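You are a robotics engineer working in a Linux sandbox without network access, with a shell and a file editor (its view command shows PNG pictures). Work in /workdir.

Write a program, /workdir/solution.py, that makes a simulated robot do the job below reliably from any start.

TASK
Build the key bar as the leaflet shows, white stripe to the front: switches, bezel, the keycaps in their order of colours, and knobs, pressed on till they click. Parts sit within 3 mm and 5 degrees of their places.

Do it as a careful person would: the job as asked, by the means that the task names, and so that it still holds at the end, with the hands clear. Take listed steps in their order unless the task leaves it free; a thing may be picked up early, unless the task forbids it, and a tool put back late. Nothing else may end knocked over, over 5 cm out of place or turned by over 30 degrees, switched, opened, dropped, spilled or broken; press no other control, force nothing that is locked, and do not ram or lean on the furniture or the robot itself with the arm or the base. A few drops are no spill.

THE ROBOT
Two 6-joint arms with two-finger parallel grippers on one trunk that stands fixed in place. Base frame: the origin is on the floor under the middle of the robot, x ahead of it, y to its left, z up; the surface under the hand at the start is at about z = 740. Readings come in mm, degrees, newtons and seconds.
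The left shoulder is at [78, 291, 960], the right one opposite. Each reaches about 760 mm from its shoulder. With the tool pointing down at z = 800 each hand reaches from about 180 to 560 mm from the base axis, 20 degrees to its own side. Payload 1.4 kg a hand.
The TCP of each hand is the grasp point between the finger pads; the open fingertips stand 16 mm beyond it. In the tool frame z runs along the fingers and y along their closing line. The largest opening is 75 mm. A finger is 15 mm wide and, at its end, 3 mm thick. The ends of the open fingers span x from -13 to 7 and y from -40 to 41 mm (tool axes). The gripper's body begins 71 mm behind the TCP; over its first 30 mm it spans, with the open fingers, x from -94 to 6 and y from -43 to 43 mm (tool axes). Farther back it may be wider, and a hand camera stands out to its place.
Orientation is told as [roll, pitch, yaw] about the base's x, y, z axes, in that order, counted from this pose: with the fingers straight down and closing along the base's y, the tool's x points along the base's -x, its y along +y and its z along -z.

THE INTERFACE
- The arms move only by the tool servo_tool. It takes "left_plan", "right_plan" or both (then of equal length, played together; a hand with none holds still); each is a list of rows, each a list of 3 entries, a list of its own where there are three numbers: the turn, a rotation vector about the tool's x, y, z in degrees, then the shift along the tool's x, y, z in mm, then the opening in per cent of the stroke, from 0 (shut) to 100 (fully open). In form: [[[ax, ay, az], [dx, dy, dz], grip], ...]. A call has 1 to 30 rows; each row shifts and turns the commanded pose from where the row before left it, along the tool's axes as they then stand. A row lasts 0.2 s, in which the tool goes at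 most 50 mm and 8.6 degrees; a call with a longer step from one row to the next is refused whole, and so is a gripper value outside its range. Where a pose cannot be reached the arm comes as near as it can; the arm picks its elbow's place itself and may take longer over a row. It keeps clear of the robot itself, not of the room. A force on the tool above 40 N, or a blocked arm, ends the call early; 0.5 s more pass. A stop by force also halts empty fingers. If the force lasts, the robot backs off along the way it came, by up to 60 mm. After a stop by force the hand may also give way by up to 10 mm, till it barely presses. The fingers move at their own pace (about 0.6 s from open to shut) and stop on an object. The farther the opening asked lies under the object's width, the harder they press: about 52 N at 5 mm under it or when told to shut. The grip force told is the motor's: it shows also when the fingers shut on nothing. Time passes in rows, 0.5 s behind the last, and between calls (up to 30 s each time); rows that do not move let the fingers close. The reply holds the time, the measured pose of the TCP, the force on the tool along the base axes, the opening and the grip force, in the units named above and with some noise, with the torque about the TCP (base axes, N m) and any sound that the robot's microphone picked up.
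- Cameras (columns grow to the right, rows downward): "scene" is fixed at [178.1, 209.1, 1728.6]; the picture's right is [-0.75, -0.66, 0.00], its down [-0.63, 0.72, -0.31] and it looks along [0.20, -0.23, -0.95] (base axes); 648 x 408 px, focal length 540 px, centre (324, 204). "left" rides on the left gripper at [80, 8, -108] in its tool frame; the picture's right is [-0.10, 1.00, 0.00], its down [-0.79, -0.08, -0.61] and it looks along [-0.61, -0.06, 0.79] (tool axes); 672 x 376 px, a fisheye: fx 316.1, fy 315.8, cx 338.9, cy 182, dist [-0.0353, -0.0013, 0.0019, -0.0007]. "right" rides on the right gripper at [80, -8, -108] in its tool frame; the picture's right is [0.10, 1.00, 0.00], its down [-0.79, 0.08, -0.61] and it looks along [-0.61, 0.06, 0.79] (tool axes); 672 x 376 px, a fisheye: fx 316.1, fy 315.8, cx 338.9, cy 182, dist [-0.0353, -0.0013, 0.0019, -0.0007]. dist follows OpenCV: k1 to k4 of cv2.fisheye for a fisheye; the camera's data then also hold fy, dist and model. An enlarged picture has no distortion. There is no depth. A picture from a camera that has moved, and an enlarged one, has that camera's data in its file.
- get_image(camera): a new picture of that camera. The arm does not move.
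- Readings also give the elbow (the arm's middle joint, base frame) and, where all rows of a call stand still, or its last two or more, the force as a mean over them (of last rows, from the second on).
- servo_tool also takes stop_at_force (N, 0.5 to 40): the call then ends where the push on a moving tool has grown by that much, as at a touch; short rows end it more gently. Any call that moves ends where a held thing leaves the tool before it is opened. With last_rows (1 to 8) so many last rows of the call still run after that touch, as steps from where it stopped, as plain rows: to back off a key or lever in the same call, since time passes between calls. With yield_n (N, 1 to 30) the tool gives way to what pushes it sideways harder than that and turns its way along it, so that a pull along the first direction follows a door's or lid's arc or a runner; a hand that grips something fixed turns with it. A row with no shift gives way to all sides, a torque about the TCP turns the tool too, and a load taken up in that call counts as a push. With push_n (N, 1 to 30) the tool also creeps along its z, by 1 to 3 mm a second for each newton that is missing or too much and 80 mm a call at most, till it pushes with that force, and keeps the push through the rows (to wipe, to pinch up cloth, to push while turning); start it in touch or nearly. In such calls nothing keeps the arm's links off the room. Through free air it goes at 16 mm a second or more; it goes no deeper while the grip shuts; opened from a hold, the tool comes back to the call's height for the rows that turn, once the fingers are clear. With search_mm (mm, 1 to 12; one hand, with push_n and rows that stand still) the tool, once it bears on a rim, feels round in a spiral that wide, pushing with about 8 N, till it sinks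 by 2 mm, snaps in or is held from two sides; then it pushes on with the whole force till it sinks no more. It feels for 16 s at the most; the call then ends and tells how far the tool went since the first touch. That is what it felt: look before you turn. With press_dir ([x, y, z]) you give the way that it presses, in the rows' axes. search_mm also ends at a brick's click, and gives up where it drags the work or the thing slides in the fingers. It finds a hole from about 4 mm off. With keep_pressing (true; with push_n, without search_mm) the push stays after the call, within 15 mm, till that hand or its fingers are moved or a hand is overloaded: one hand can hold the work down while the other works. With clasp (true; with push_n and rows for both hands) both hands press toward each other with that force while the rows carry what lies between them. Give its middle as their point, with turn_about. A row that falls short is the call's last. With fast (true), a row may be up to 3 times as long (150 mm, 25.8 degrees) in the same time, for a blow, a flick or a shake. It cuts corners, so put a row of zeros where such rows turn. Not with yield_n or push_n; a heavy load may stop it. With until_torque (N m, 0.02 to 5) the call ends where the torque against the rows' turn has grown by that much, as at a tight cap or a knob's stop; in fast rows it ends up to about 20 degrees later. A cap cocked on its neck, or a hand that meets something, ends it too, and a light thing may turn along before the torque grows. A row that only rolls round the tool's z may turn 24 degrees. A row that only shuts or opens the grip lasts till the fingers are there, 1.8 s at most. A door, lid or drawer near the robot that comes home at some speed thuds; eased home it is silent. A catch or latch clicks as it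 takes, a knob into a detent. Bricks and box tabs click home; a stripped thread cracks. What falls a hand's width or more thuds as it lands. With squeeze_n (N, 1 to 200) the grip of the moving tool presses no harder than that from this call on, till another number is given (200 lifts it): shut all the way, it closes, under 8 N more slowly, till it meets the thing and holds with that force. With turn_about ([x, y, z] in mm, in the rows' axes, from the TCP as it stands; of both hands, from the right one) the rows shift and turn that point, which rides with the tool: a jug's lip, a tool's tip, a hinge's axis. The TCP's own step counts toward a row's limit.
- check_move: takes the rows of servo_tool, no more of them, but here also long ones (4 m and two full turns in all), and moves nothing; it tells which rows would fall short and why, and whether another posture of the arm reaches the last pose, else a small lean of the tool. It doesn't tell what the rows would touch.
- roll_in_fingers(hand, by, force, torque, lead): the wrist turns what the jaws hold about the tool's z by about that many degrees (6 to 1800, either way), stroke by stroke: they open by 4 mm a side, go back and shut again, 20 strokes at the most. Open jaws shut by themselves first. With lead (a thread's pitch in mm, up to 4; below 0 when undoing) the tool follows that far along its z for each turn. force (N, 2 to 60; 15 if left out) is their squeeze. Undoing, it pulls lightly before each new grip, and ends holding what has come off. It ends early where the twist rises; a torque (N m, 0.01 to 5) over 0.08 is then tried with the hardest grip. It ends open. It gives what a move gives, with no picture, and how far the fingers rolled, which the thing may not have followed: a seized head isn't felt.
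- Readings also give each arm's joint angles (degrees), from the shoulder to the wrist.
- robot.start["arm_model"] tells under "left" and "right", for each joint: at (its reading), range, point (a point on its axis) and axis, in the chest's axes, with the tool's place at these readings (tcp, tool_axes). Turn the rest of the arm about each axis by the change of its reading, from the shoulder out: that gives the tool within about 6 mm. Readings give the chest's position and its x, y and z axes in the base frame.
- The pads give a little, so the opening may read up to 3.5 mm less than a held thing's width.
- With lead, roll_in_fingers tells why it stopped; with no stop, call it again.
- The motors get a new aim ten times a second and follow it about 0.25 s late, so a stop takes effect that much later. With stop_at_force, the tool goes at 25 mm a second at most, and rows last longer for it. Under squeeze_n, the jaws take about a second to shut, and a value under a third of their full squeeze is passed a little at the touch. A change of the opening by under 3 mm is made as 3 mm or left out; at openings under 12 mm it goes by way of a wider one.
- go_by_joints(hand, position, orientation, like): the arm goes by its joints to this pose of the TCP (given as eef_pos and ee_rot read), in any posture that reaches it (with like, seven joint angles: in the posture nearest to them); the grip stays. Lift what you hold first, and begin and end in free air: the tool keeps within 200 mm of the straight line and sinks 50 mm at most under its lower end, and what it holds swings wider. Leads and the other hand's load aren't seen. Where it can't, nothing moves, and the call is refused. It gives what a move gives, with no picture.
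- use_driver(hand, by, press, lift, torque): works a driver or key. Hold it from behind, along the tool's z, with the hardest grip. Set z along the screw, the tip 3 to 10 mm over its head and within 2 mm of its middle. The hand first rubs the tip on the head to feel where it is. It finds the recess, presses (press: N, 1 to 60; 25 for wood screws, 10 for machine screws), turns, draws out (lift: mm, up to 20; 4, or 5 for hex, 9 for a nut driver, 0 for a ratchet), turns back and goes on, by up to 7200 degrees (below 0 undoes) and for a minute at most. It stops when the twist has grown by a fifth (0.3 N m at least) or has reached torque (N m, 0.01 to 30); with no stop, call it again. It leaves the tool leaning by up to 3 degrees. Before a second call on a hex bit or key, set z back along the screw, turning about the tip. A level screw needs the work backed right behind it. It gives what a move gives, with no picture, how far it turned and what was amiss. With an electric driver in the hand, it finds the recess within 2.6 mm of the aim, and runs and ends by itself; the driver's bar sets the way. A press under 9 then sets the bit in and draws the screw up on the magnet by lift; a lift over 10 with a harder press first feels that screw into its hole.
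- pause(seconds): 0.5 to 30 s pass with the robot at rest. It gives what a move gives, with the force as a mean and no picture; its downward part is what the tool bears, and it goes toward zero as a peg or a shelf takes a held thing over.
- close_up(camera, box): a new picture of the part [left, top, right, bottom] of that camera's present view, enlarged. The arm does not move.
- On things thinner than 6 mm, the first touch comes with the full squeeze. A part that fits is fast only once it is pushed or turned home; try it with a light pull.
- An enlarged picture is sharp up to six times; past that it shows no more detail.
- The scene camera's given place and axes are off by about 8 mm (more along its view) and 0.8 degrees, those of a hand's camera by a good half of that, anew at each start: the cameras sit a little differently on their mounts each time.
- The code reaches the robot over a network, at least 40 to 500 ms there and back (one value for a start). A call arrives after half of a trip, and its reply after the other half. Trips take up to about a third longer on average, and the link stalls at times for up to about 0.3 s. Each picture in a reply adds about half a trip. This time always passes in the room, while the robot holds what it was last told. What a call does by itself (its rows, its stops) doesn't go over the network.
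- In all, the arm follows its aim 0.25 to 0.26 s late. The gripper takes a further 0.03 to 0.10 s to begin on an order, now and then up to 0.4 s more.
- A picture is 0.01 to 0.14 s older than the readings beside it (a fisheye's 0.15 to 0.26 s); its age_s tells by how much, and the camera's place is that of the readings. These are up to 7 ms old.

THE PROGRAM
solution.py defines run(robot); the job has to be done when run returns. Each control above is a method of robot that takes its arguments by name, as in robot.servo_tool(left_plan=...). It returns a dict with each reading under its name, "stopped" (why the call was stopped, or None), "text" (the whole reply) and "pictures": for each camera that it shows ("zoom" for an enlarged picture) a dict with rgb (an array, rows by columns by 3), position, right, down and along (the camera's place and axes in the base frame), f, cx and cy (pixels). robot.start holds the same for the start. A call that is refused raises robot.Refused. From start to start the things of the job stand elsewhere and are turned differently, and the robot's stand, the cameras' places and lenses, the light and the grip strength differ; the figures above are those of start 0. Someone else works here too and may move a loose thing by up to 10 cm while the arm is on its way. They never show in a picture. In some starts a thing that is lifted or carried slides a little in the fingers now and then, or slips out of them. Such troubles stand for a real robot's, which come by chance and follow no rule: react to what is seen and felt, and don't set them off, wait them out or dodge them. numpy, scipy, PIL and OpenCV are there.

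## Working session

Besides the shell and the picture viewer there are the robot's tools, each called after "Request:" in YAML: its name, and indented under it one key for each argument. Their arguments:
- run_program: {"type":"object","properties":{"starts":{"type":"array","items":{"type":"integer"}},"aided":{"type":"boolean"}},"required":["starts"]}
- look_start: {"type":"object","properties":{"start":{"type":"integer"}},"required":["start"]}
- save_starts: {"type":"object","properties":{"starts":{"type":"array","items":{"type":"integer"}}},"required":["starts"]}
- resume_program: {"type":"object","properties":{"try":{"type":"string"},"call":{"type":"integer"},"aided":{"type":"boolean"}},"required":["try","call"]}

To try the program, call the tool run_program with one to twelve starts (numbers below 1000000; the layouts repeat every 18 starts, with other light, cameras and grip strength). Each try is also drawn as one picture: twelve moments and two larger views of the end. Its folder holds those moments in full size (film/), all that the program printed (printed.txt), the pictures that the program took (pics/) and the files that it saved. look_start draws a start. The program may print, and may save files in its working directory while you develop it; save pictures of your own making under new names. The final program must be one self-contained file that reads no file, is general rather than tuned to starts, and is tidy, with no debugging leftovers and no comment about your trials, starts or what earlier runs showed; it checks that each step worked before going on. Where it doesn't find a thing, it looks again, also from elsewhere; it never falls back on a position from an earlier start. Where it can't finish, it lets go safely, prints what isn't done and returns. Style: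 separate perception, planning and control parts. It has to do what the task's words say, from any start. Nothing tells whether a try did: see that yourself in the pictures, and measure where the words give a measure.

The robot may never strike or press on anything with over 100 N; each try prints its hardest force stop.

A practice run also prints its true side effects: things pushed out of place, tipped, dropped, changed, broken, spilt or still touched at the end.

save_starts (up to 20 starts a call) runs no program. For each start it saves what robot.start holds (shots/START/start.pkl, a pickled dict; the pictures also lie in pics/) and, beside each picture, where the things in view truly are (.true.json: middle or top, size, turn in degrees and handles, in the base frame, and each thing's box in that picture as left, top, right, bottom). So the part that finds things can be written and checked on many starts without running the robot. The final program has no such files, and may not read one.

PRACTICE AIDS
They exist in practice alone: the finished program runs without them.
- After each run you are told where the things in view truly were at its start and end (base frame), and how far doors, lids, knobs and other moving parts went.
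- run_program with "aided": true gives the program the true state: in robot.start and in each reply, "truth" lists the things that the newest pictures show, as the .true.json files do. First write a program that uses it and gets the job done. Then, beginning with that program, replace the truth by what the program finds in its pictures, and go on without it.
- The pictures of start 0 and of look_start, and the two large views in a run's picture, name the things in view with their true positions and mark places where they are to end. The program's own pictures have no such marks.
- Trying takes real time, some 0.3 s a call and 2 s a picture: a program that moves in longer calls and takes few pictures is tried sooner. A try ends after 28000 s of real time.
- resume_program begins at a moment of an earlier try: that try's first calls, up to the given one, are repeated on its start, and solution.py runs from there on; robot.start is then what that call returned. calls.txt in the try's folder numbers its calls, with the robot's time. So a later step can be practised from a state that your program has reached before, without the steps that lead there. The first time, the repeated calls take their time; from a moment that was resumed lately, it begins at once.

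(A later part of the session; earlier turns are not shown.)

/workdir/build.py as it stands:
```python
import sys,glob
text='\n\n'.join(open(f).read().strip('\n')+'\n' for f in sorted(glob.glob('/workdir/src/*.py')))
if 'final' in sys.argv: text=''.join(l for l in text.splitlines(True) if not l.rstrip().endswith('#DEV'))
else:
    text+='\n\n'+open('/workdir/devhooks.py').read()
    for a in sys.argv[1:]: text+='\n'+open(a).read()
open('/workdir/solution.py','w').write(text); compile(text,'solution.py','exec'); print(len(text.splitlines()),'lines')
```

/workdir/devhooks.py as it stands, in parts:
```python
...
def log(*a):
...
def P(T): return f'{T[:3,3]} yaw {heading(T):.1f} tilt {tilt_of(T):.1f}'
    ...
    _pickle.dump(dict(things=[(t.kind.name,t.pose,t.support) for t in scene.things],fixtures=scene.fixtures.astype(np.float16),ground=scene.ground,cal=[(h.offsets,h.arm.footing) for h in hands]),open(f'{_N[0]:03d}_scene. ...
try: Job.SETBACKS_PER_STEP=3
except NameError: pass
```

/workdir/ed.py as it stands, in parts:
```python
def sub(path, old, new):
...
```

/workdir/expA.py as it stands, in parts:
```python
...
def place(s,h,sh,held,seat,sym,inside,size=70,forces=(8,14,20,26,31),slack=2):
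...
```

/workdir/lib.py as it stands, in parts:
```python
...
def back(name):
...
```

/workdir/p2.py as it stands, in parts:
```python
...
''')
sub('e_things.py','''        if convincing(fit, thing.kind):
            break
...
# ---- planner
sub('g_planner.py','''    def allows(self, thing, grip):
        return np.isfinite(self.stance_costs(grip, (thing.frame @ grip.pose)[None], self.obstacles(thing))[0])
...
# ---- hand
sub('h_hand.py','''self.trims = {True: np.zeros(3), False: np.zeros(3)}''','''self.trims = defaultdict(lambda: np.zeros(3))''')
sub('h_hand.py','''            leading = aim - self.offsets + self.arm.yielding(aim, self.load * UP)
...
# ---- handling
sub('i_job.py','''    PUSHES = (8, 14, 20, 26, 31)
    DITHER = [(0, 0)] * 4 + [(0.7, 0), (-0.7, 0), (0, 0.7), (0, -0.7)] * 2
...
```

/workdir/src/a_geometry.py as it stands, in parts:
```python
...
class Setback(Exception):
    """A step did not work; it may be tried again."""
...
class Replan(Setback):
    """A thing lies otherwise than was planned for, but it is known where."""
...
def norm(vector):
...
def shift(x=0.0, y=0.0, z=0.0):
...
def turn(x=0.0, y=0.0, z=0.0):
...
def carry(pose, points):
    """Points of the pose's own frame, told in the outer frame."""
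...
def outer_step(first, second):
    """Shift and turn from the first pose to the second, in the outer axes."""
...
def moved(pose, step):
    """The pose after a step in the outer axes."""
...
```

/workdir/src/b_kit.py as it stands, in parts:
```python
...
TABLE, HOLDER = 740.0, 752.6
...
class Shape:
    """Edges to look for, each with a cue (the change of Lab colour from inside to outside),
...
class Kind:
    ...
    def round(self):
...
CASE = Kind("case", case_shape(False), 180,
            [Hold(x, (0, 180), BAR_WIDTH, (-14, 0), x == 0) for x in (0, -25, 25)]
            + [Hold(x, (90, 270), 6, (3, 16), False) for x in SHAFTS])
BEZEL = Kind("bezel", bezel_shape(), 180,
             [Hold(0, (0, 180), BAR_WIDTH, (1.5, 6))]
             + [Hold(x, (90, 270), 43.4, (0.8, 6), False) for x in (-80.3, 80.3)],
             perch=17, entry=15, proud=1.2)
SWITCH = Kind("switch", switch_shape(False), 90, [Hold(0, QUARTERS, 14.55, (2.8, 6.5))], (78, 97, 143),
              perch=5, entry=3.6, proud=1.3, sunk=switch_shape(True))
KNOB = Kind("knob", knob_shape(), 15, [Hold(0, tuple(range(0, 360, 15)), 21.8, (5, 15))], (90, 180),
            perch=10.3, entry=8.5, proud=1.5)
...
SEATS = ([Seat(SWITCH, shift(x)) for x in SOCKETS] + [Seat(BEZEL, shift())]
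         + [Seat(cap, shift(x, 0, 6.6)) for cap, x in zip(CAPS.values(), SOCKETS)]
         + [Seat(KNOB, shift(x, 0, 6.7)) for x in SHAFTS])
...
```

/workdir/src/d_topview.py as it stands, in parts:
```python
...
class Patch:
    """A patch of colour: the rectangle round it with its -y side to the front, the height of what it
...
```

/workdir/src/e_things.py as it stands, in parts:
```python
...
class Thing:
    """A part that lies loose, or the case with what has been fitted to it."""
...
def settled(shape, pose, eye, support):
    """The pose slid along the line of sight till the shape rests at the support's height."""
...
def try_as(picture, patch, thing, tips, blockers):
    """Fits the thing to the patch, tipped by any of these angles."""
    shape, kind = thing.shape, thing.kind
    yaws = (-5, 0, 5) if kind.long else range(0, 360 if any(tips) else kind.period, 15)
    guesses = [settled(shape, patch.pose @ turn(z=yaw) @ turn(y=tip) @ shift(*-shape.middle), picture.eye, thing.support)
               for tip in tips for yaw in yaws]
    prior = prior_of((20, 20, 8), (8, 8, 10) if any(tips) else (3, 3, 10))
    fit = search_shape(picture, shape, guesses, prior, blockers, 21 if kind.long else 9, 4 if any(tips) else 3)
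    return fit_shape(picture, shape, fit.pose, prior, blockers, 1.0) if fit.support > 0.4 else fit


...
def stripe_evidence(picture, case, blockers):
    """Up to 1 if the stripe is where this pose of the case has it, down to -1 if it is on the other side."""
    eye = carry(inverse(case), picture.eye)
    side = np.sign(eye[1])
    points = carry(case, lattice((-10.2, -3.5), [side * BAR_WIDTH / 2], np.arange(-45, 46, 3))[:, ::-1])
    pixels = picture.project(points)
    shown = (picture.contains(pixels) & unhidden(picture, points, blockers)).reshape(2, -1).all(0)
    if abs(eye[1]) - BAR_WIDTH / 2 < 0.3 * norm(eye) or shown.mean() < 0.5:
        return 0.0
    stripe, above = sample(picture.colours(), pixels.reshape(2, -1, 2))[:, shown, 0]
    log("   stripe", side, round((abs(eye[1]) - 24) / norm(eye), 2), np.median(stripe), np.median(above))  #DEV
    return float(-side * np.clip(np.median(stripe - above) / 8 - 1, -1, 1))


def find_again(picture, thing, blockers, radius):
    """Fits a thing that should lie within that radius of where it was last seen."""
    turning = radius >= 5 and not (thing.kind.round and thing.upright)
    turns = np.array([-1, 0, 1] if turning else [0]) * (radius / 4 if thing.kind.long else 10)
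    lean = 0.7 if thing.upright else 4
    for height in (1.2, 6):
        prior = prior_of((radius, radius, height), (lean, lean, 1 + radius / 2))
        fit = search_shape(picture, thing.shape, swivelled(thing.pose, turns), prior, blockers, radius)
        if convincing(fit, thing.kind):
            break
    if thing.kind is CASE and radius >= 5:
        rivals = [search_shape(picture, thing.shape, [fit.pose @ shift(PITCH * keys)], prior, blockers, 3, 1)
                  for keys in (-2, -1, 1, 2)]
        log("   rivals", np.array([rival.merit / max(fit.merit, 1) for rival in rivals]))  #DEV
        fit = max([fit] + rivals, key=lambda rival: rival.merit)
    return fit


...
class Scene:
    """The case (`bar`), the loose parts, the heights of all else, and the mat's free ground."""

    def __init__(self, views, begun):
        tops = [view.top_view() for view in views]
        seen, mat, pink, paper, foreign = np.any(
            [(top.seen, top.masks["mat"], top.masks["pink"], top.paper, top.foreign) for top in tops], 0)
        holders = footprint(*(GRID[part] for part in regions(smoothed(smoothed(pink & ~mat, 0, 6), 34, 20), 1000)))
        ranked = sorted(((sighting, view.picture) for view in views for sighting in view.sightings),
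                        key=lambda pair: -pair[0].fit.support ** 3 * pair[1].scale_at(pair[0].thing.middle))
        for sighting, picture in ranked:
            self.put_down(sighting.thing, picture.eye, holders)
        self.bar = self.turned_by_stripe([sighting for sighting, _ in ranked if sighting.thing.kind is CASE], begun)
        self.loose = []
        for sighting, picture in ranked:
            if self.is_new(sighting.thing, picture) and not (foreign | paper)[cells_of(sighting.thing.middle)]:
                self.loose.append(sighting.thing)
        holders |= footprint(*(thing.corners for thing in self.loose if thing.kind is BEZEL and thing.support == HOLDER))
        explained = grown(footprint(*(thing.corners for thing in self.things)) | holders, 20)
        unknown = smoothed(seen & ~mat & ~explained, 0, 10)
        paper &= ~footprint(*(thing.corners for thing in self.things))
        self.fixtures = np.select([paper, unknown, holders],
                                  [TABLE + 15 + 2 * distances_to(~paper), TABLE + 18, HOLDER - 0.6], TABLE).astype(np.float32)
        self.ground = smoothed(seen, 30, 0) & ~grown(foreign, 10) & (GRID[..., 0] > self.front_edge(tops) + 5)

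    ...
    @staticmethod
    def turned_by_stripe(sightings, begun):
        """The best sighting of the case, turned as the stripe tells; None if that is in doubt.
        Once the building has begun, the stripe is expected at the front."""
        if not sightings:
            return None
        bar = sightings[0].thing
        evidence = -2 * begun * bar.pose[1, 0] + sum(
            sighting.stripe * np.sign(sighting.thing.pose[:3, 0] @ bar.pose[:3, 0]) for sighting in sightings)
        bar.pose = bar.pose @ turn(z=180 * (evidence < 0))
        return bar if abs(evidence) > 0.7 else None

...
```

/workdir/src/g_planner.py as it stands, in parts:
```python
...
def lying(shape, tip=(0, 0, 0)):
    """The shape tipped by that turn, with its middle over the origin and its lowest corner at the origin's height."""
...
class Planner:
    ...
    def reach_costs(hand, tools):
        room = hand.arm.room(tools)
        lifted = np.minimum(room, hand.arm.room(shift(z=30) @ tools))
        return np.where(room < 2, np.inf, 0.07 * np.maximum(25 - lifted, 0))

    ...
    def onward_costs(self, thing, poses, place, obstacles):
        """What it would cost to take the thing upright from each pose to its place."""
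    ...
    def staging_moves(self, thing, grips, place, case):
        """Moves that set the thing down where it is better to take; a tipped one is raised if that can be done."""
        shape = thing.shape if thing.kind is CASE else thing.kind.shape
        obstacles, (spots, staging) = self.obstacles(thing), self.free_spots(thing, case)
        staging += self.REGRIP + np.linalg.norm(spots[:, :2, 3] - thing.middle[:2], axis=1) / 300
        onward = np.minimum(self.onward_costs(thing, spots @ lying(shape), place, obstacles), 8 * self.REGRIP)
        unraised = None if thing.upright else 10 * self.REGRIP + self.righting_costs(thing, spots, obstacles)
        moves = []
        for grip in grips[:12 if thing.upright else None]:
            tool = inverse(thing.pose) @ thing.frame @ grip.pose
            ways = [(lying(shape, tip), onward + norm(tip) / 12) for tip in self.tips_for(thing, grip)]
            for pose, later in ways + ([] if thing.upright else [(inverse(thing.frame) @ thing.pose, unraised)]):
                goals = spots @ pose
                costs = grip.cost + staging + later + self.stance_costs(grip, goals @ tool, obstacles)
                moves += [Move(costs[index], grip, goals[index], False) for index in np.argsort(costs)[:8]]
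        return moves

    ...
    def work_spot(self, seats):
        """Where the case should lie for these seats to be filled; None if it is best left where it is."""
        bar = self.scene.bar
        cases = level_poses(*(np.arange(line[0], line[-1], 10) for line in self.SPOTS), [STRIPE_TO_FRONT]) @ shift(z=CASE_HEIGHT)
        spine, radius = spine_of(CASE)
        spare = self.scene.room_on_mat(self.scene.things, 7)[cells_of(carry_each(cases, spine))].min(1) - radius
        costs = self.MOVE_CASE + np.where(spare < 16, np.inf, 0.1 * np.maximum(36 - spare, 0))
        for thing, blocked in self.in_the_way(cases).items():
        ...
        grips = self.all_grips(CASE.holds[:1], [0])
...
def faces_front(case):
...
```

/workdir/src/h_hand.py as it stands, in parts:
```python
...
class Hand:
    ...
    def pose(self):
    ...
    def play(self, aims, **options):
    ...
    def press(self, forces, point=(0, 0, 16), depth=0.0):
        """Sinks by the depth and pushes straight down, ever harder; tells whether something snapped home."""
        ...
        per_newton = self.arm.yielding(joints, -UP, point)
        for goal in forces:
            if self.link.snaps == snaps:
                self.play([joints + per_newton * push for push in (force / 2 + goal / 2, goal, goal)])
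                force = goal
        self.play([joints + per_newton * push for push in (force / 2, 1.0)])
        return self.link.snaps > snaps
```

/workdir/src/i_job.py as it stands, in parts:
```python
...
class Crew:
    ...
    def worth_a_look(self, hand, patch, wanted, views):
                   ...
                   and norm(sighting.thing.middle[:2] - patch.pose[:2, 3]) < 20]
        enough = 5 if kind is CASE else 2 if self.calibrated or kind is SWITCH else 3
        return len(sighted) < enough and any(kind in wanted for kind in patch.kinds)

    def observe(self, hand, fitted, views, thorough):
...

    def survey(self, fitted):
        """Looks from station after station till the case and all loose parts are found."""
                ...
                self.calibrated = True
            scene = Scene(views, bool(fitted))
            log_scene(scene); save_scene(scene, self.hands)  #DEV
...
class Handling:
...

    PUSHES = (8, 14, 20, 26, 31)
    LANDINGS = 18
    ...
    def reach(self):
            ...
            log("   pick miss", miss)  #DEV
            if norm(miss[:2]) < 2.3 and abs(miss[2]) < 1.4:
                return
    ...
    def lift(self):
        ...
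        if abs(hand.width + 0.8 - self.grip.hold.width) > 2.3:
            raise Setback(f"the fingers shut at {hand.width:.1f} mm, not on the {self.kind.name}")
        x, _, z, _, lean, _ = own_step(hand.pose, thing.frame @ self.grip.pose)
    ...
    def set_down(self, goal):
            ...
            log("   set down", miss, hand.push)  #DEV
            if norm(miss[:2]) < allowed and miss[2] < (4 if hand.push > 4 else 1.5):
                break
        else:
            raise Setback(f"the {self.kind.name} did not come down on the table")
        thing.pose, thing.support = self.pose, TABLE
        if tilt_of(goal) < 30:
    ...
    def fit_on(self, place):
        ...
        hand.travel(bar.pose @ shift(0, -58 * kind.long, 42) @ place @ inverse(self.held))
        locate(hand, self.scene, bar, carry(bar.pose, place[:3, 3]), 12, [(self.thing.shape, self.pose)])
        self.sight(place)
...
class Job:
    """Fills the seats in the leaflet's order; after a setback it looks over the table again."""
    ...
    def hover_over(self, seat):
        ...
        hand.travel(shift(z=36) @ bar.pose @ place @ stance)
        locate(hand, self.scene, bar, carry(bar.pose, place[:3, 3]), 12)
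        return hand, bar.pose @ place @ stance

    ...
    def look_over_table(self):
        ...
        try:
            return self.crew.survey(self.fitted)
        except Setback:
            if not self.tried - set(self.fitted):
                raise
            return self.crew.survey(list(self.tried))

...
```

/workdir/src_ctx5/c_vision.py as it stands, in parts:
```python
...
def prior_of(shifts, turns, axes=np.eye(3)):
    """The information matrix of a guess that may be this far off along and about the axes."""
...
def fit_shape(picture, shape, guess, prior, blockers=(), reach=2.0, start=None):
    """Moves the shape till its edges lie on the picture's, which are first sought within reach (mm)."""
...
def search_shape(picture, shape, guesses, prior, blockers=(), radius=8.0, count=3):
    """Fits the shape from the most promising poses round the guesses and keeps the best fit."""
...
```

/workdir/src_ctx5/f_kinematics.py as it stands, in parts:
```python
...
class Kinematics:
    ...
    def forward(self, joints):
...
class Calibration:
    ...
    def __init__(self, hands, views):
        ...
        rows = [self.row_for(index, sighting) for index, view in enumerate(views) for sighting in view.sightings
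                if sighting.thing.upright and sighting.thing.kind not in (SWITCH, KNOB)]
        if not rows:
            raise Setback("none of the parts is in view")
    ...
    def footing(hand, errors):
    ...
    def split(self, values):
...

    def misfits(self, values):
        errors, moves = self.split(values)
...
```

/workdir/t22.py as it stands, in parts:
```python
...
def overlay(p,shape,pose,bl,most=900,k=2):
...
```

```bash
cd /workdir && sed -n 1,192p runs/036_start3/log.txt | grep 'seen\|_view' | grep -v '> .*seen' | sed 's/  */ /g' | cut -c1-100 | grep -v 'switch' | awk '{printf "%s | ", $0} /view/{print ""}' | sed 's/ seen //g; s/keycap//g; s/740.0 //g' | cut -c1-420; ls runs/036_start3/pics | head -5
```

```text
 > 001_view | 
[ 534.5 -135.25] yellow  -> yellow  1.0 91 2 | [463.1 -56.8] red  -> red  1.0 97 2 | [ 543.76 -175.44] blue  -> blue  1.0 87 2 | [ 365.75 -148. ] orange  -> orange  1.0 92 2 | [ 476.3 -174.85] green  -> green  1.0 91 2 |  > 012_view | 
[ 536.41 -146.22] yellow  -> yellow  1.0 97 2 | [462.8 -67.15] red  -> red  1.0 94 2 | [ 545.75 -187.75] blue  -> blue  1.0 91 2 | [ 365. -162.25] orange  -> orange  1.0 94 2 | [ 476.9 -188.05] green  -> green  1.0 96 2 |  > 025_view | 
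[605.64 -16.84] case -> case 0.99 886 3 | [ 365.75 -161.5 ] orange  -> orange  1.0 90 3 |  > 028_view | 
[647.48 208.2 ] 752.6 bezel -> bezel 0.81 644 3 | [ 539.75 -140.5 ] yellow  -> yellow  1.0 87 3 | [466.7 -61.6] red  -> red  1.0 83 3 | [ 549.5 -181.75] blue  -> blue  1.0 99 3 | [ 481.52 -181.63] green  -> green  1.0 103 3 |  > 034_view | 
[603.5 -8.29] case -> case 0.98 849 3 | [644.67 209.75] 752.6 bezel -> bezel 0.82 679 3 |  > 037_view | 
[599.77 0.28] case -> case 0.98 867 2 |  > 040_view | 
[534.8 7.85] case -> None 0.0 0 0 | [552.69 199.77] 752.6 bezel -> bezel 0.62 512 5 | [ 486.5 -124.75] yellow  -> yellow  1.0 89 4 | [417.2 -57.4] red  -> red  1.0 91 4 | [ 335.63 -153.42] orange  -> orange  1.0 77 4 | [ 436.25 -165.25] green  -> green  1.0 91 5 |  > 048_view | 
[563.45 201.35] bezel -> bezel 0.76 614 4 | [431. -57.25] red  -> red  1.0 83 4 | [ 513.5 -160.75] blue  -> blue  1.0 89 4 | [ 348.76 -156.05] orange  -> orange  1.0 76 4 | [ 453.13 -169.38] green  -> green  1.0 84 4 |  > 060_view | 
[570.32 4.54] case -> case 0.65 645 4 | [ 521. -129.25] yellow  -> yellow  1.0 87 4 | [448.33 -63.03] red  -> red  1.0 83 4 | [ 532.02 -166.4 ] blue  -> blue  1.0 84 4 |  > 067_view | 
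[556.09 -1.82] case -> case 0.7 730 4 | [574.93 190.8 ] 752.6 bezel -> None 0.0 0 0 | [ 507.79 -134.56] yellow  -> yellow  1.0 87 4 | [436.02 -66.93] red  -> red  1.0 82 4 | [ 518.92 -171.13] blue  -> blue  1.0 83 4 | [ 457.4 -178.3] green  -> green  1.0 78 4 |  > 079_view | 
[571.69 182.99] 752.6 bezel -> bezel 0.62 536 11 |  > 083_view | 
[535.36 19.87] case -> case 0.72 652 5 | [ 484.25 -116.5 ] yellow  -> yellow  1.0 85 4 | [415.25 -47.5 ] red  -> red  1.0 87 4 | [ 494.9 -153.55] blue  -> blue  1.0 88 3 | [ 434.3 -160.6] green  -> green  1.0 83 5 | 
000_left.json
000_left.png
000_right.json
000_right.png
000_scene.json
```

```bash
cd /workdir && cat > t26.py <<'EOF'
__name__='x'
exec(open('t22.py').read())
def blockers_of(p):
    out=[]
    for solids,T in p.d['blockers']: s=Shape(); s.solids=solids; out.append((s,T))
    return out
def try2(picture, patch, thing, blockers):
    shape=thing.shape
    guesses=[settled(shape, patch.pose @ turn(z=yaw) @ shift(*-shape.middle), picture.eye, thing.support+dz) for yaw in (-5,0,5) for dz in (-16,0,16)]
    prior=prior_of((20,20,16),(5,5,10))
    fit=search_shape(picture,shape,guesses,prior,blockers,21,5)
    for reach in (5,3,1):
        f=fit_shape(picture, shape, fit.pose, prior, blockers, reach)
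        if f.merit>=fit.merit or reach==1: fit=f
    return fit
ims=[]
for n in sorted(glob.glob('runs/036_start3/*_seen.pkl')):
    p=back(n[:-4]); pose,size,sup,kinds=p.d['patch']
    if kinds[0] not in('case','bezel'): continue
    K=CASE if kinds[0]=='case' else BEZEL; k=int(n.split('/')[-1][:3]); bl=blockers_of(p)
    patch=Patch(pose,size,sup,[K]); th=Thing(K,K.shape,pose,TABLE if K is CASE else sup)
    f=try_as(p,patch,th,[0],bl); g=try2(p,patch,th,bl)
    print(k,K.name,size.round(),round(f.support,2),round(f.length),P(f.pose),'|',round(g.support,2),round(g.length),P(g.pose))
    if len(ims)<6: ims.append(overlay(p,K.shape,g.pose,bl,600,0.7))
while len(ims)<6: ims.append(ims[0]*0)
cv2.imwrite('view/b.png',np.vstack([np.hstack(ims[:3]),np.hstack(ims[3:6])]))
EOF
python3 t26.py
```

```text
41 case [187.  47.] 0.45 478 [551.67  21.49 742.99] yaw -143.2 tilt 4.5 | 0.98 1002 [545.65  17.37 737.05] yaw -142.7 tilt 3.9
42 bezel [192.  50.] 0.62 512 [562.61 203.91 735.41] yaw -82.6 tilt 5.4 | 0.75 625 [572.96 226.84 723.02] yaw -84.4 tilt 3.9
61 case [196.  49.] 0.65 645 [586.93  18.38 745.48] yaw -143.0 tilt 4.4 | 0.99 991 [571.92   7.01 746.47] yaw -143.0 tilt 3.3
68 case [193.  49.] 0.7 730 [576.14  14.03 741.53] yaw -143.2 tilt 3.8 | 0.99 1040 [560.8    2.55 742.94] yaw -143.2 tilt 3.7
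69 bezel [189.  49.] 0.54 448 [571.48 194.02 747.63] yaw -82.2 tilt 6.4 | 0.78 644 [589.45 211.41 725.7 ] yaw -84.8 tilt 3.7
80 bezel [189.  50.] 0.62 536 [560.27 163.53 766.52] yaw -85.5 tilt 10.9 | 0.61 531 [553.88 149.69 778.08] yaw -86.3 tilt 13.6
```

View /workdir/view/b.png

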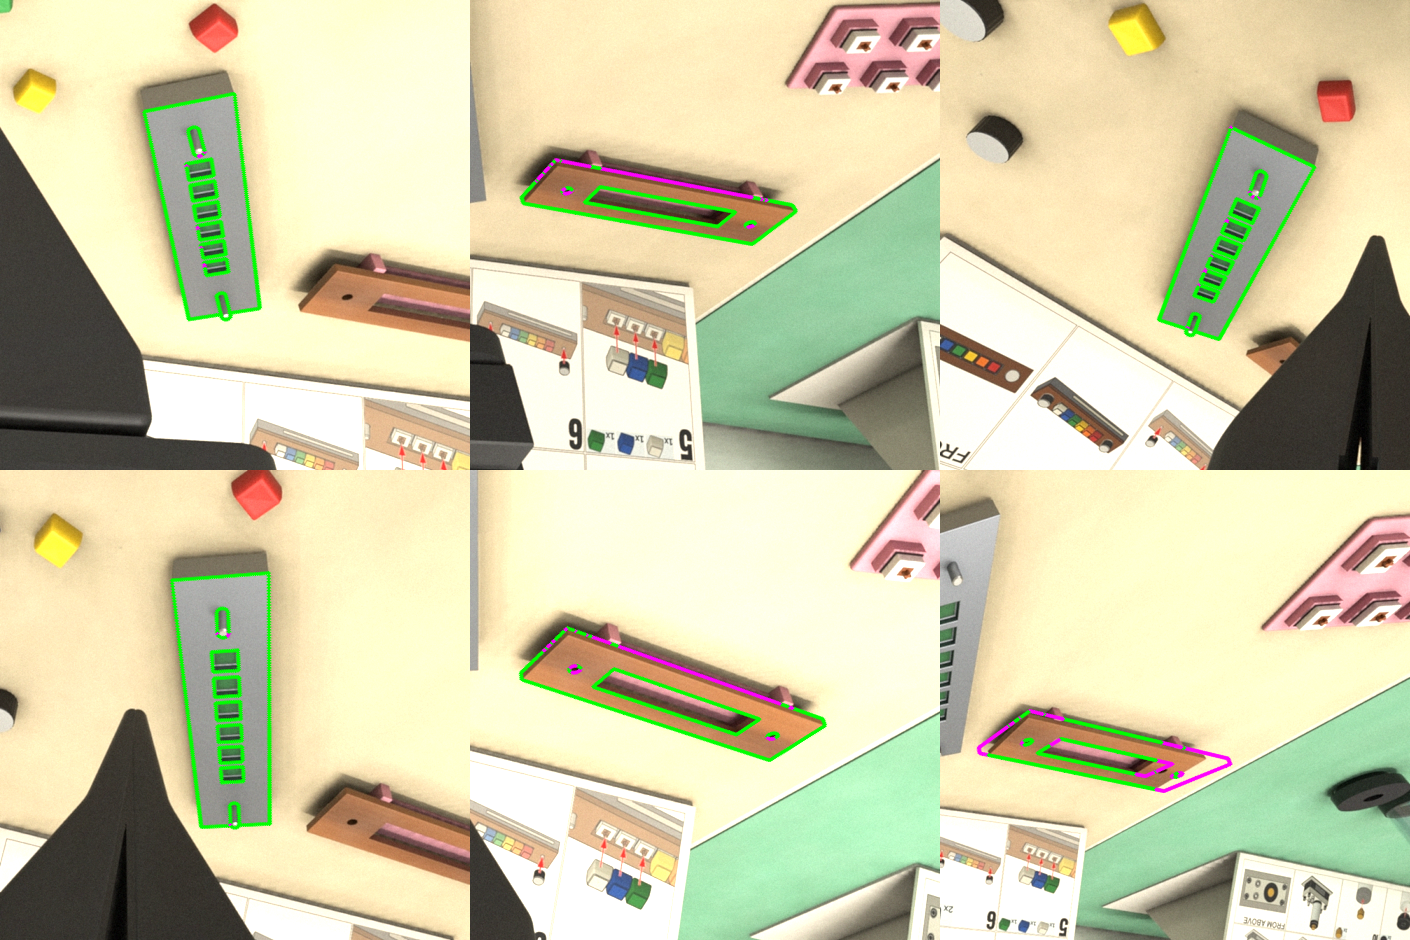

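```bash
cd /workdir && grep -v '   >\|   seen\|stripe \|edge ' runs/036_start2/log.txt | grep -B16 -A32 'SETBACK' | sed 's/  */ /g' | cut -c1-200; cat > st.py <<'EOF'
import sys,re,glob
for d in sys.argv[1:]:
    seat=None; out=[]; n=0; picks=0; force=''
    for l in open(d+'/log.txt'):
        if l.startswith('SEAT'):
            if seat is not None: out.append(f'{seat}:{picks}p{n}l{force}')
            seat=l.split()[1]; n=-1; picks=0; force=''
        elif 'SIGHT' in l: n+=1
        elif 'pick miss' in l: picks+=1
        elif 'snap' in l and l.startswith('      '): force+='@'+re.search(r'F \[.* (-?\d+)\.?\]',l).group(1)
        elif l.startswith('SETBACK'): force+='!'
    out.append(f'{seat}:{picks}p{n}l{force}'); print(d[-7:],' '.join(out))
EOF
python3 st.py runs/036_start*
```

```text
 369.5 l n2 [524.4 265.4 762.9] F [ 0. 0. -0.] w 52.6 
 370.8 l n3 [522.5 265.1 797.1] F [-0. -0. -1.] w 52.6 
 located bezel [-0.3 -0.18 -1.6 -0.15 0.1 0.18] 0.98 654
PLAN 0.0 last [335.74 17.33 758.44] yaw 90.1 tilt 0.5
TAKE bezel [448.15 263.96 740. ] yaw 179.8 tilt 0.0 left x 0 tilt 0 joints [ 5.39 51.58 85.01 44.42 90.36 5.19]
 376.2 l n20 [444.1 263.4 792.4] F [ 0. -1. 2.] w 60.6 
 located bezel [-0.44 -0.15 -2.48 0.34 0.2 0.22] 0.95 660
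 379.6 l n10 [444.8 262.6 756.4] F [ 2. 1. -1.] w 60.6 
 trim [-0.02 -0.56 -0.39] [-0.25 -0.73 -3.91]
 located bezel [-0.16 -0.99 -0.18 0.11 -0.08 -0.05] 0.96 554
 pick miss [ 0.02 0.46 -0.21 -0.1 -0.21 -0.07]
 381.8 l n2 [444.4 262.5 756.4] F [ 1. -1. 0.] w 47.0 
 383.2 l n3 [442.7 262.6 787. ] F [-0. 0. -1.] w 47.0 
 hoist short 1.1
 held [-0.06 -0.03 -0.16 -0.14 -0.25 0.03] 0.95 507 
 385.9 l n18 [435.8 240.5 818.9] F [-0. 0. 0.] w 0.0 ['stopped in row 4 (left hand): the held thing left the tool; the commanded pose is now the measured one']
SETBACK the left arm stopped in row 4 (left hand): the held thing left the tool; the commanded pose is now the measured one
 387.3 l n2 [435.8 240.7 818.9] F [0. 0. 0.] w 10.0 
 388.7 l n3 [436.5 241. 853.2] F [-0. 0. -1.] w 10.0 
 390.7 l n6 [298.4 254. 979.6] F [ 1. -0. 1.] w 0.0 
 400.2 l n5 [ 309.9 137.5 1004.8] F [-1. 1. -2.] w 0.0 
 408.0 l n10 [381.1 74.4 909.8] F [-2. 1. 0.] w 0.0 
 413.7 l n8 [ 390.7 141.5 1007.9] F [ 1. -1. 0.] w 0.0 
 421.1 l n5 [513.3 205.5 994.7] F [-1. -1. -0.] w 0.0 
 429.1 l n9 [ 358.7 279.3 1005.8] F [ 2. -1. 0.] w 0.0 
 431.6 l n4 [284.6 351.7 957.2] F [1. 0. 1.] w 0.0 
 433.7 r n6 [ 316.6 -207.4 974.9] F [-1. 0. 0.] w 1.8 
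 440.7 r n4 [ 324.1 -130.5 1006.3] F [-2. -1. -0.] w 0.0 
 446.3 r n12 [ 409.9 -117.2 920.8] F [2. 1. 1.] w 0.0 
 453.2 r n9 [ 403.6 -145.6 1008.3] F [-1. 0. -1.] w 0.0 
 455.9 r n5 [ 517.2 -244.8 1003.7] F [-4. -1. -2.] w 0.0 
 458.7 r n6 [ 349.7 -269.8 977.4] F [2. 0. 0.] w 0.0 
THING white keycap [ 402.46 -302.58 740. ] yaw -93.3 tilt 0.0 740.0
THING bezel [444.98 263.54 740. ] yaw 179.6 tilt 0.0 740.0
THING blue keycap [ 331.87 -125.9 740. ] yaw -99.7 tilt 0.0 740.0
THING green keycap [ 371.15 -159.69 740. ] yaw -99.0 tilt 0.0 740.0
THING red keycap [ 390.37 -226.02 740. ] yaw 19.2 tilt 0.0 740.0
THING yellow keycap [ 543.04 -199.45 740. ] yaw -94.1 tilt 0.0 740.0
THING orange keycap [ 550.05 -285.58 740. ] yaw -46.6 tilt 0.0 740.0
THING knob [ 616.65 -229.4 740. ] yaw -176.0 tilt 0.0 740.0
THING knob [ 503.12 -122.74 740. ] yaw -45.4 tilt 0.0 740.0
THING case [341.41 16.91 760. ] yaw -89.6 tilt 0.0 740.0
work spot [341.41 16.91 760. ] yaw -89.6 tilt 0.0 3.1 stay 3.1
SEAT 6 bezel 458.7
 471.7 r n18 [341. -37.9 817.9] F [-0. -1. 0.] w 0.0 
 rivals [0.23 0.33 0.37 0.28]
 located case [-2.91 2.39 1.14 -0.05 -0.22 0.13] 0.92 407
 inspect bezel [-0.03 -0. 0.25 -0.03 -0.07 -0.21] 0.09 25 bar 0.71
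PLAN 0.0 last [338.5 19.3 761.14] yaw 90.5 tilt 0.2
start10 0:2p3l@15 1:3p2l@10 2:2p3l@9 3:3p3l@10 4:2p16l@7 5:4p-1l! 5:3p18l! 5:2p18l!
start11 0:1p3l@13 1:1p5l@14 2:3p4l@11 3:2p3l@9 4:1p3l@7 5:1p3l@10 6:4p2l 7:1p2l! 7:0p-1l! 7:0p-1l!
_start2 0:4p2l@13 1:2p3l@12 2:1p2l@10 3:1p4l@10 4:2p4l@12 5:3p4l@11 6:4p-1l! 6:2p2l 7:1p2l@17 8:3p2l@24 9:1p4l@14 10:1p2l@16 11:1p2l@18 12:2p2l@17 13:3p5l@12 14:2p3l@22
_start3 None:3p0l!!!
_start6 0:2p3l@12 1:1p4l@12 2:1p4l@14 3:3p10l@12 4:3p2l@13 5:5p5l@11 6:5p4l 7:1p7l! 7:0p-1l! 7:0p-1l!
_start8 0:1p4l@12 1:2p4l@16 2:1p4l@12 3:1p4l@11 4:1p7l@12 5:2p5l@11 6:13p-1l!! 6:1p2l 7:2p2l@19 8:4p3l@15 9:2p2l@11 10:5p2l@23 11:1p2l@22 12:1p3l@19 13:3p3l@18 14:2p2l@17
```

```bash
cd /workdir && sed -n 260,445p runs/036_start3/log.txt | grep 'case\|stripe' | sed 's/  */ /g' | cut -c1-100 | head -30; grep -h stripe runs/036_start{2,6,8,10,11}/log.txt | head -50 | awk '{printf "%s %s %.0f %.0f | ", $2,$3,$4,$5}'
```

```text
SETBACK the case did not come down on the table
 located case [ 0.54 -0.15 3.59 0.33 -0.35 0.09] 0.85 734
 seen [500.18 112.9 ] 740.0 case -> case 0.98 1013 0
 seen [495.32 111.6 ] 740.0 case -> case 0.99 1017 0
 seen [499.52 112.54] 740.0 case -> case 0.98 1040 1
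 seen [495.97 118.94] 740.0 case -> case 0.99 1072 1
 seen [492.2 106.28] 740.0 case -> case 0.98 1056 0
 seen [503.91 124.91] 740.0 case -> case 0.97 1057 1
-1.0 0.64 54 32 | -1.0 0.49 53 30 | 1.0 0.39 35 35 | 1.0 0.47 35 36 | 1.0 0.43 34 36 | -1.0 0.38 45 28 | -1.0 0.44 46 28 | -1.0 0.45 45 27 | -1.0 0.32 47 30 | -1.0 0.4 47 29 | -1.0 0.33 47 30 | -1.0 0.38 46 28 | -1.0 0.6 32 33 | -1.0 0.65 33 34 | -1.0 0.51 51 32 | -1.0 0.37 52 31 | -1.0 0.55 53 31 | -1.0 0.34 55 36 | -1.0 0.76 34 34 | -1.0 0.65 34 34 | -1.0 0.7 35 36 | -1.0 0.38 51 32 | -1.0 0.39 53 31 | -1.0 0.46 48 29 | -1.0 0.32 55 34 | -1.0 0.59 55 34 | -1.0 0.42 52 28 | -1.0 0.44 54 32 | -1.0 0.52 54 33 | -1.0 0.31 50 31 | 
```

```bash
cd /workdir && cat > p3.py <<'EOF'
from ed import sub
# rivals
sub('e_things.py','''        fit = max([fit] + rivals, key=lambda rival: rival.merit)
''','''        fit = max([fit] + rivals, key=lambda rival: rival.merit * (1.3 if rival is fit else 1))
''')
sub('e_things.py','''    """Fits a thing that should lie within that radius of where it was last seen."""
''','''    """Fits a thing that should lie within that radius of where it was last seen.
    The bar looks much the same a key farther on; that is believed only if it fits clearly better."""
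''')
sub('i_job.py','carry(bar.pose, place[:3, 3]), 12, [(self','carry(bar.pose, place[:3, 3]), 10, [(self')
sub('i_job.py','''carry(bar.pose, place[:3, 3]), 12)
''','''carry(bar.pose, place[:3, 3]), 10)
''')
# long things at several heights
sub('e_things.py','''    """Fits the thing to the patch, tipped by any of these angles."""
    shape, kind = thing.shape, thing.kind
    yaws = (-5, 0, 5) if kind.long else range(0, 360 if any(tips) else kind.period, 15)
    guesses = [settled(shape, patch.pose @ turn(z=yaw) @ turn(y=tip) @ shift(*-shape.middle), picture.eye, thing.support)
               for tip in tips for yaw in yaws]
    prior = prior_of((20, 20, 8), (8, 8, 10) if any(tips) else (3, 3, 10))
    fit = search_shape(picture, shape, guesses, prior, blockers, 21 if kind.long else 9, 4 if any(tips) else 3)
    return fit_shape(picture, shape, fit.pose, prior, blockers, 1.0) if fit.support > 0.4 else fit
''','''    """Fits the thing to the patch, tipped by any of these angles; a long one's height is in doubt, too."""
    shape, kind = thing.shape, thing.kind
    yaws = (-5, 0, 5) if kind.long else range(0, 360 if any(tips) else kind.period, 15)
    guesses = [settled(shape, patch.pose @ turn(z=yaw) @ turn(y=tip) @ shift(*-shape.middle), picture.eye, height)
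               for tip in tips for yaw in yaws for height in thing.support + 14 * np.arange(-2, 3)[2 - 2 * kind.long::1][:1 + 4 * kind.long]]
    prior = prior_of((20, 20, 10), (8, 8, 10) if any(tips) else (3, 3, 10))
    fit = search_shape(picture, shape, guesses, prior, blockers, 21 if kind.long else 9, 3 + any(tips) + 3 * kind.long)
    for reach in (4, 1) if kind.long else (1,):
        if fit.support > 0.4:
            fit = max(fit_shape(picture, shape, fit.pose, prior, blockers, reach), fit,
                      key=lambda other: other.merit * (0.95 if other is fit else 1))
    return fit
''')
sub('e_things.py','''               for tip in tips for yaw in yaws for height in thing.support + 14 * np.arange(-2, 3)[2 - 2 * kind.long::1][:1 + 4 * kind.long]]
''','''               for tip in tips for yaw in yaws for height in heights]
''')
sub('e_things.py','''    guesses = [settled(shape, patch.pose''','''    heights = thing.support + np.array((-28, -14, 0, 14, 28) if kind.long else [0])
    guesses = [settled(shape, patch.pose''')
# stripe memory
sub('e_things.py','def __init__(self, views, begun):','def __init__(self, views, former_bar):')
sub('e_things.py','''        self.bar = self.turned_by_stripe([sighting for sighting, _ in ranked if sighting.thing.kind is CASE], begun)
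''','''        self.bar = self.turned_by_stripe([found for found, _ in ranked if found.thing.kind is CASE], former_bar)
''')
sub('e_things.py','''    def turned_by_stripe(sightings, begun):
        """The best sighting of the case, turned as the stripe tells; None if that is in doubt.
        Once the building has begun, the stripe is expected at the front."""''','''    def turned_by_stripe(sightings, former_bar):
        """The best sighting of the case, turned as the stripe and its former pose tell; None if that is in doubt."""''')
sub('e_things.py','''        evidence = -2 * begun * bar.pose[1, 0] + sum(
            sighting.stripe * np.sign(sighting.thing.pose[:3, 0] @ bar.pose[:3, 0]) for sighting in sightings)
''','''        along = bar.pose[:3, 0]
        evidence = sum(sighting.stripe * np.sign(sighting.thing.pose[:3, 0] @ along) for sighting in sightings)
        evidence += 0.8 * former_bar.pose[:3, 0] @ along if former_bar else 0
''')
sub('e_things.py','< 0.3 * norm(eye) or','< 0.27 * norm(eye) or')
sub('i_job.py','''    def survey(self, fitted):''','''    def survey(self, fitted, former_bar):''')
sub('i_job.py','Scene(views, bool(fitted))','Scene(views, former_bar)')
sub('i_job.py','''        try:
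            return self.crew.survey(self.fitted)
''','''        former_bar = self.scene and self.scene.bar
        try:
            return self.crew.survey(self.fitted, former_bar)
''')
sub('i_job.py','return self.crew.survey(list(self.tried))','return self.crew.survey(list(self.tried), former_bar)')
sub('i_job.py','''        enough = 5 if kind is CASE else 2 if self.calibrated or kind is SWITCH else 3
        return len(sighted) < enough and any(kind in wanted for kind in patch.kinds)
''','''        if kind is CASE:
            return len(sighted) < (3 if self.calibrated else 5) or sum(abs(found.stripe) for found in sighted) < 1.8
        return len(sighted) < (2 if self.calibrated or kind is SWITCH else 3) and bool(set(patch.kinds) & set(wanted))
''')
# calibration
s=open('src/f_kinematics.py').read()
a=s.index('    def misfits(self, values):')
s=s[:a]+'''    def misfits(self, values, tolerance):
        """In standard deviations; a sighting that is off by more than the tolerance counts ever less."""
        errors, moves = self.split(values)
        tools = np.array([self.footing(view.hand, errors[view.hand])
                          @ view.hand.model.forward(view.read_joints + errors[view.hand][:6]) for view in self.views])
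        marks = np.array([moved(mark, np.array([x, y, 0, 0, 0, angle]))
                          for mark, (x, y, angle) in zip(self.marks.values(), moves)])
        steps = outer_step(marks[self.mark_index], tools[self.view_index] @ self.seen)
        misfits = (self.weights @ steps[..., None])[..., 0]
        squares = np.sum(misfits ** 2, axis=1, keepdims=True) / tolerance ** 2 + 1e-9
        return np.r_[values[:-moves.size], moves.ravel() / 500, (misfits * np.sqrt(np.log1p(squares) / squares)).ravel()]

    def apply(self):
        values = np.zeros(len(self.hands) * len(self.EXPECTED) + 3 * len(self.marks))
        for tolerance in (40, 4):
            values = least_squares(self.misfits, values, max_nfev=15, args=(tolerance,)).x
        for hand, errors in self.split(values)[0].items():
            hand.offsets, hand.arm.footing = errors[:6], self.footing(hand, errors)
            log("calibration", hand.side, errors, len(self.seen), self.misfits(values, 1e4)[-6 * len(self.seen):].reshape(-1, 6).std(0))  #DEV
        save_calibration(self)  #DEV
'''
open('src/f_kinematics.py','w').write(s)
sub('f_kinematics.py','''                if sighting.thing.upright and sighting.thing.kind not in (SWITCH, KNOB)]''','''                if sighting.thing.upright and sighting.thing.kind not in (SWITCH, KNOB)
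                and sighting.fit.support > (0.7 if sighting.thing.kind is BEZEL else 0.8)]''')
# planner
sub('g_planner.py','''        return np.where(room < 2, np.inf, 0.07 * np.maximum(25 - lifted, 0))''','''        return np.where(room < 2, np.inf, 0.07 * np.maximum(25 - lifted, 0) + 0.3 * np.maximum(12 - room, 0))''')
sub('g_planner.py','''        onward = np.minimum(self.onward_costs(thing, spots @ lying(shape), place, obstacles), 8 * self.REGRIP)
''','''        onward = np.minimum(self.onward_costs(thing, spots @ lying(shape), place, obstacles),
                            6 * self.REGRIP + np.linalg.norm(spots[:, :2, 3] - place[:2, 3], axis=1) / 30)
''')
sub('g_planner.py','10 * self.REGRIP + self.righting_costs','14 * self.REGRIP + self.righting_costs')
sub('g_planner.py','''        costs = self.MOVE_CASE + np.where(spare < 16''','''        moving = self.MOVE_CASE * (1 if len(seats) == len(SEATS) and not faces_front(bar.pose) else 3)
        costs = moving + np.where(spare < 16''')
# handling
sub('i_job.py','PUSHES = (8, 14, 20, 26, 31)','PUSHES = (8, 14, 20, 26, 31, 35)')
sub('i_job.py','''            raise Setback(f"the fingers shut at''','''            raise Replan(f"the fingers shut at''')
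sub('i_job.py','if norm(miss[:2]) < 2.3 and abs(miss[2]) < 1.4:','if norm(miss[:2]) < 2.3 and -1.0 < miss[2] < 1.5:')
sub('i_job.py','''            if norm(miss[:2]) < allowed and miss[2] < (4 if hand.push > 4 else 1.5):
                break
        else:
            raise Setback(f"the {self.kind.name} did not come down on the table")
''','''            if norm(miss[:2]) < allowed and miss[2] < 0.6 * allowed + 1.6:
                break
        else:
            raise Setback(f"the {self.kind.name} did not come down on the table")
        if hand.push < 3:
            hand.press([3 + hand.load], self.held[:3, 3])
        log("   touch down", outer_step(goal, self.pose), hand.push)  #DEV
''')
sub('h_hand.py','''        for goal in forces:
            if self.link.snaps == snaps:
                self.play([joints + per_newton * push for push in (force / 2 + goal / 2, goal, goal)])
                force = goal
''','''        try:
            for goal in forces:
                if self.link.snaps == snaps:
                    self.play([joints + per_newton * push for push in (force / 2 + goal / 2, goal, goal)])
                    force = goal
        except Bump:
            force = 2.0
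''')
EOF
python3 p3.py && cat >> devhooks.py <<'EOF'
def save_calibration(c):
    _pickle.dump(dict(views=[(v.hand.side,v.read_joints) for v in c.views],marks=[(k.name,T) for k,T in c.marks.items()],rows=(c.view_index,c.mark_index,c.seen,c.weights)),open('calibration.pkl','wb'))
EOF
python3 - <<'EOF'
s=open('/workdir/devhooks.py').read()
s=s.replace("try: Job.SETBACKS_PER_STEP=3\nexcept NameError: pass\n","")+"try: Job.SETBACKS_PER_STEP=4\nexcept NameError: pass\n"
open('/workdir/devhooks.py','w').write(s)
EOF
python3 t26.py | cut -c1-90; for s in 3 8 10; do f=$(ls runs/036_start$s/*_scene.pkl | head -1); python3 plan_test.py $f | cut -c1-160 | grep -v 'switch .*LAST\|keycap .*LAST'; done
```

```text
41 case [187.  47.] 0.98 1000 [545.65  17.38 737.05] yaw -142.7 tilt 3.9 | 0.98 1002 [545.
42 bezel [192.  50.] 0.75 625 [572.97 226.86 723.01] yaw -84.4 tilt 3.9 | 0.75 625 [572.96
61 case [196.  49.] 0.99 991 [571.92   7.01 746.47] yaw -143.0 tilt 3.3 | 0.99 991 [571.92
68 case [193.  49.] 0.99 1040 [560.8    2.55 742.94] yaw -143.2 tilt 3.7 | 0.99 1040 [560.
69 bezel [189.  49.] 0.78 644 [589.41 211.35 725.76] yaw -84.8 tilt 3.7 | 0.78 644 [589.45
80 bezel [189.  50.] 0.78 684 [583.93 206.74 725.98] yaw -84.9 tilt 3.9 | 0.61 531 [553.88
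runs/036_start3/093_scene.pkl
work spot [360.  10. 760.] yaw -90.0 tilt 0.0 21.3 stay inf
 t 6.2
  case           [588.93  13.06 760.  ] yaw -146.5 tilt 0.0 right x 0 tilt 40 roll -2.0 cost 5.1 stage [490. 108. 760.] yaw -120.0 tilt 0.0
  case           [490. 108. 760.] yaw -120.0 tilt 0.0 left x 0 tilt 0 roll -89.0 cost 0.0 LAST [360.  10. 760.] yaw -90.0 tilt 0.0
  bezel          [627.56 222.99 752.6 ] yaw -87.8 tilt 0.0 left x -80.3 tilt 30 roll 2.0 cost 5.2 stage [512. 108. 740.] yaw -105.0 tilt 0.0
  bezel          [512. 108. 740.] yaw -105.0 tilt 0.0 left x 0 tilt 0 roll -76.0 cost 0.0 LAST [360.  10. 760.] yaw -90.0 tilt 0.0
  knob           [ 597.22 -160.83  740.  ] yaw 174.2 tilt 0.0 right x 0 tilt 30 roll 35.0 cost 4.9 stage [446. -24. 740.] yaw -135.0 tilt 0.0
  knob           [446. -24. 740.] yaw -135.0 tilt 0.0 left x 0 tilt 0 roll -89.0 cost 0.0 LAST [360.   90.  766.7] yaw -90.0 tilt 0.0
  knob           [ 658.03 -109.3   740.  ] yaw 178.2 tilt 0.0 right x 0 tilt 48 roll 16.0 cost 5.4 stage [ 512. -112.  740.] yaw -165.0 tilt 0.0
  knob           [ 512. -112.  740.] yaw -165.0 tilt 0.0 right x 0 tilt 0 roll 93.0 cost 0.0 LAST [360.  -70.  766.7] yaw 0.0 tilt 0.0
 t 17.2
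runs/036_start8/104_scene.pkl
work spot [510. 130. 760.] yaw -90.0 tilt 0.0 35.2 stay inf
 t 6.9
  case           [547.12 -66.97 760.  ] yaw 26.2 tilt 0.0 right x -80.0 tilt 0 roll 92.0 cost 3.7 stage [490. -24. 760.] yaw 60.0 tilt 0.0
  case           [490. -24. 760.] yaw 60.0 tilt 0.0 left x 0 tilt 0 roll 90.0 cost 0.0 LAST [510. 130. 760.] yaw -90.0 tilt 0.0
  bezel          [647.1  181.89 752.6 ] yaw -96.3 tilt 0.0 left x -80.3 tilt 30 roll -7.0 cost 7.3 stage [512. -68. 740.] yaw -150.0 tilt 0.0
  bezel          [512. -68. 740.] yaw -150.0 tilt 0.0 left x 0 tilt 0 roll -108.0 cost 1.6 LAST [510. 130. 760.] yaw -90.0 tilt 0.0
  red keycap     [ 423.71 -237.48  740.  ] yaw -165.5 tilt 0.0 right x 0 tilt 0 roll 88.0 cost 3.5 stage [424. -90. 740.] yaw -60.0 tilt 0.0
  orange keycap  [ 556.76 -318.5   740.  ] yaw -11.5 tilt 0.0 right x 0 tilt 0 roll -69.0 cost 3.9 stage [424. -90. 740.] yaw -45.0 tilt 0.0
  yellow keycap  [ 554.17 -163.72  740.  ] yaw -33.4 tilt 0.0 right x 0 tilt 10 roll 54.0 cost 3.9 stage [468. -68. 740.] yaw 45.0 tilt 0.0
  green keycap   [ 618.38 -229.99  740.  ] yaw -171.9 tilt 0.0 right x 0 tilt 20 roll 5.0 cost 4.6 stage [468. -68. 740.] yaw -135.0 tilt 0.0
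  blue keycap    [ 453.56 -190.92  740.  ] yaw -123.4 tilt 0.0 right x 0 tilt 0 roll 53.0 cost 3.4 stage [424. -90. 740.] yaw -45.0 tilt 0.0
  white keycap   [ 612.5  -289.03  740.  ] yaw 160.7 tilt 0.0 right x 0 tilt 20 roll 26.0 cost 4.7 stage [446. -68. 740.] yaw 135.0 tilt 0.0
  knob           [ 621.84 -184.15  740.  ] yaw -175.5 tilt 0.0 right x 0 tilt 20 roll -2.0 cost 4.7 stage [468. -46. 740.] yaw -135.0 tilt 0.0
  knob           [468. -46. 740.] yaw -135.0 tilt 0.0 left x 0 tilt 0 roll -91.0 cost 0.0 LAST [510.  210.  766.7] yaw -90.0 tilt 0.0
  knob           [ 647.09 -333.15  740.  ] yaw -11.1 tilt 0.0 right x 0 tilt 20 roll -2.0 cost 5.3 stage [446. -68. 740.] yaw -45.0 tilt 0.0
  knob           [446. -68. 740.] yaw -45.0 tilt 0.0 left x 0 tilt 0 roll 82.0 cost 0.2 LAST [510.   50.  766.7] yaw 165.0 tilt 0.0
 t 21.3
runs/036_start10/088_scene.pkl
work spot [410. 210. 760.] yaw -90.0 tilt 0.0 29.0 stay inf
 t 6.2
  case           [482.05 161.79 760.  ] yaw 159.9 tilt 0.0 left x 0 tilt 0 roll -1.0 cost 0.4 LAST [410. 210. 760.] yaw -90.0 tilt 0.0
  bezel          [662.81 374.65 752.6 ] yaw -95.6 tilt 0.0 left x 80.3 tilt 30 roll -5.0 cost 5.6 stage [534. 196. 740.] yaw -105.0 tilt 0.0
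  bezel          [534. 196. 740.] yaw -105.0 tilt 0.0 left x 0 tilt 0 roll -87.0 cost 0.0 LAST [410. 210. 760.] yaw -90.0 tilt 0.0
  orange keycap  [593.56 -40.87 740.  ] yaw -36.3 tilt 0.0 left x 0 tilt 40 roll -3.0 cost 5.1 stage [490.  64. 740.] yaw -30.0 tilt 0.0
  green keycap   [535.19 -35.49 740.  ] yaw -86.9 tilt 0.0 right x 0 tilt 20 roll 26.0 cost 4.5 stage [468.  42. 740.] yaw -30.0 tilt 0.0
  knob           [648.55 -71.67 740.  ] yaw -167.8 tilt 0.0 right x 0 tilt 40 roll -5.0 cost 5.5 stage [468.  20. 740.] yaw 150.0 tilt 0.0
  knob           [468.  20. 740.] yaw 150.0 tilt 0.0 left x 0 tilt 0 roll 90.0 cost 0.0 LAST [410.  290.  766.7] yaw 0.0 tilt 0.0
  knob           [641.06  19.95 740.  ] yaw -48.1 tilt 0.0 left x 0 tilt 48 roll -5.0 cost 5.4 stage [512.  86. 740.] yaw -120.0 tilt 0.0
  knob           [512.  86. 740.] yaw -120.0 tilt 0.0 left x 0 tilt 0 roll -89.0 cost 0.0 LAST [410.  130.  766.7] yaw -90.0 tilt 0.0
 t 18.9
```

```bash
cd /workdir
python3 build.py
```

```text
2148 lines
```

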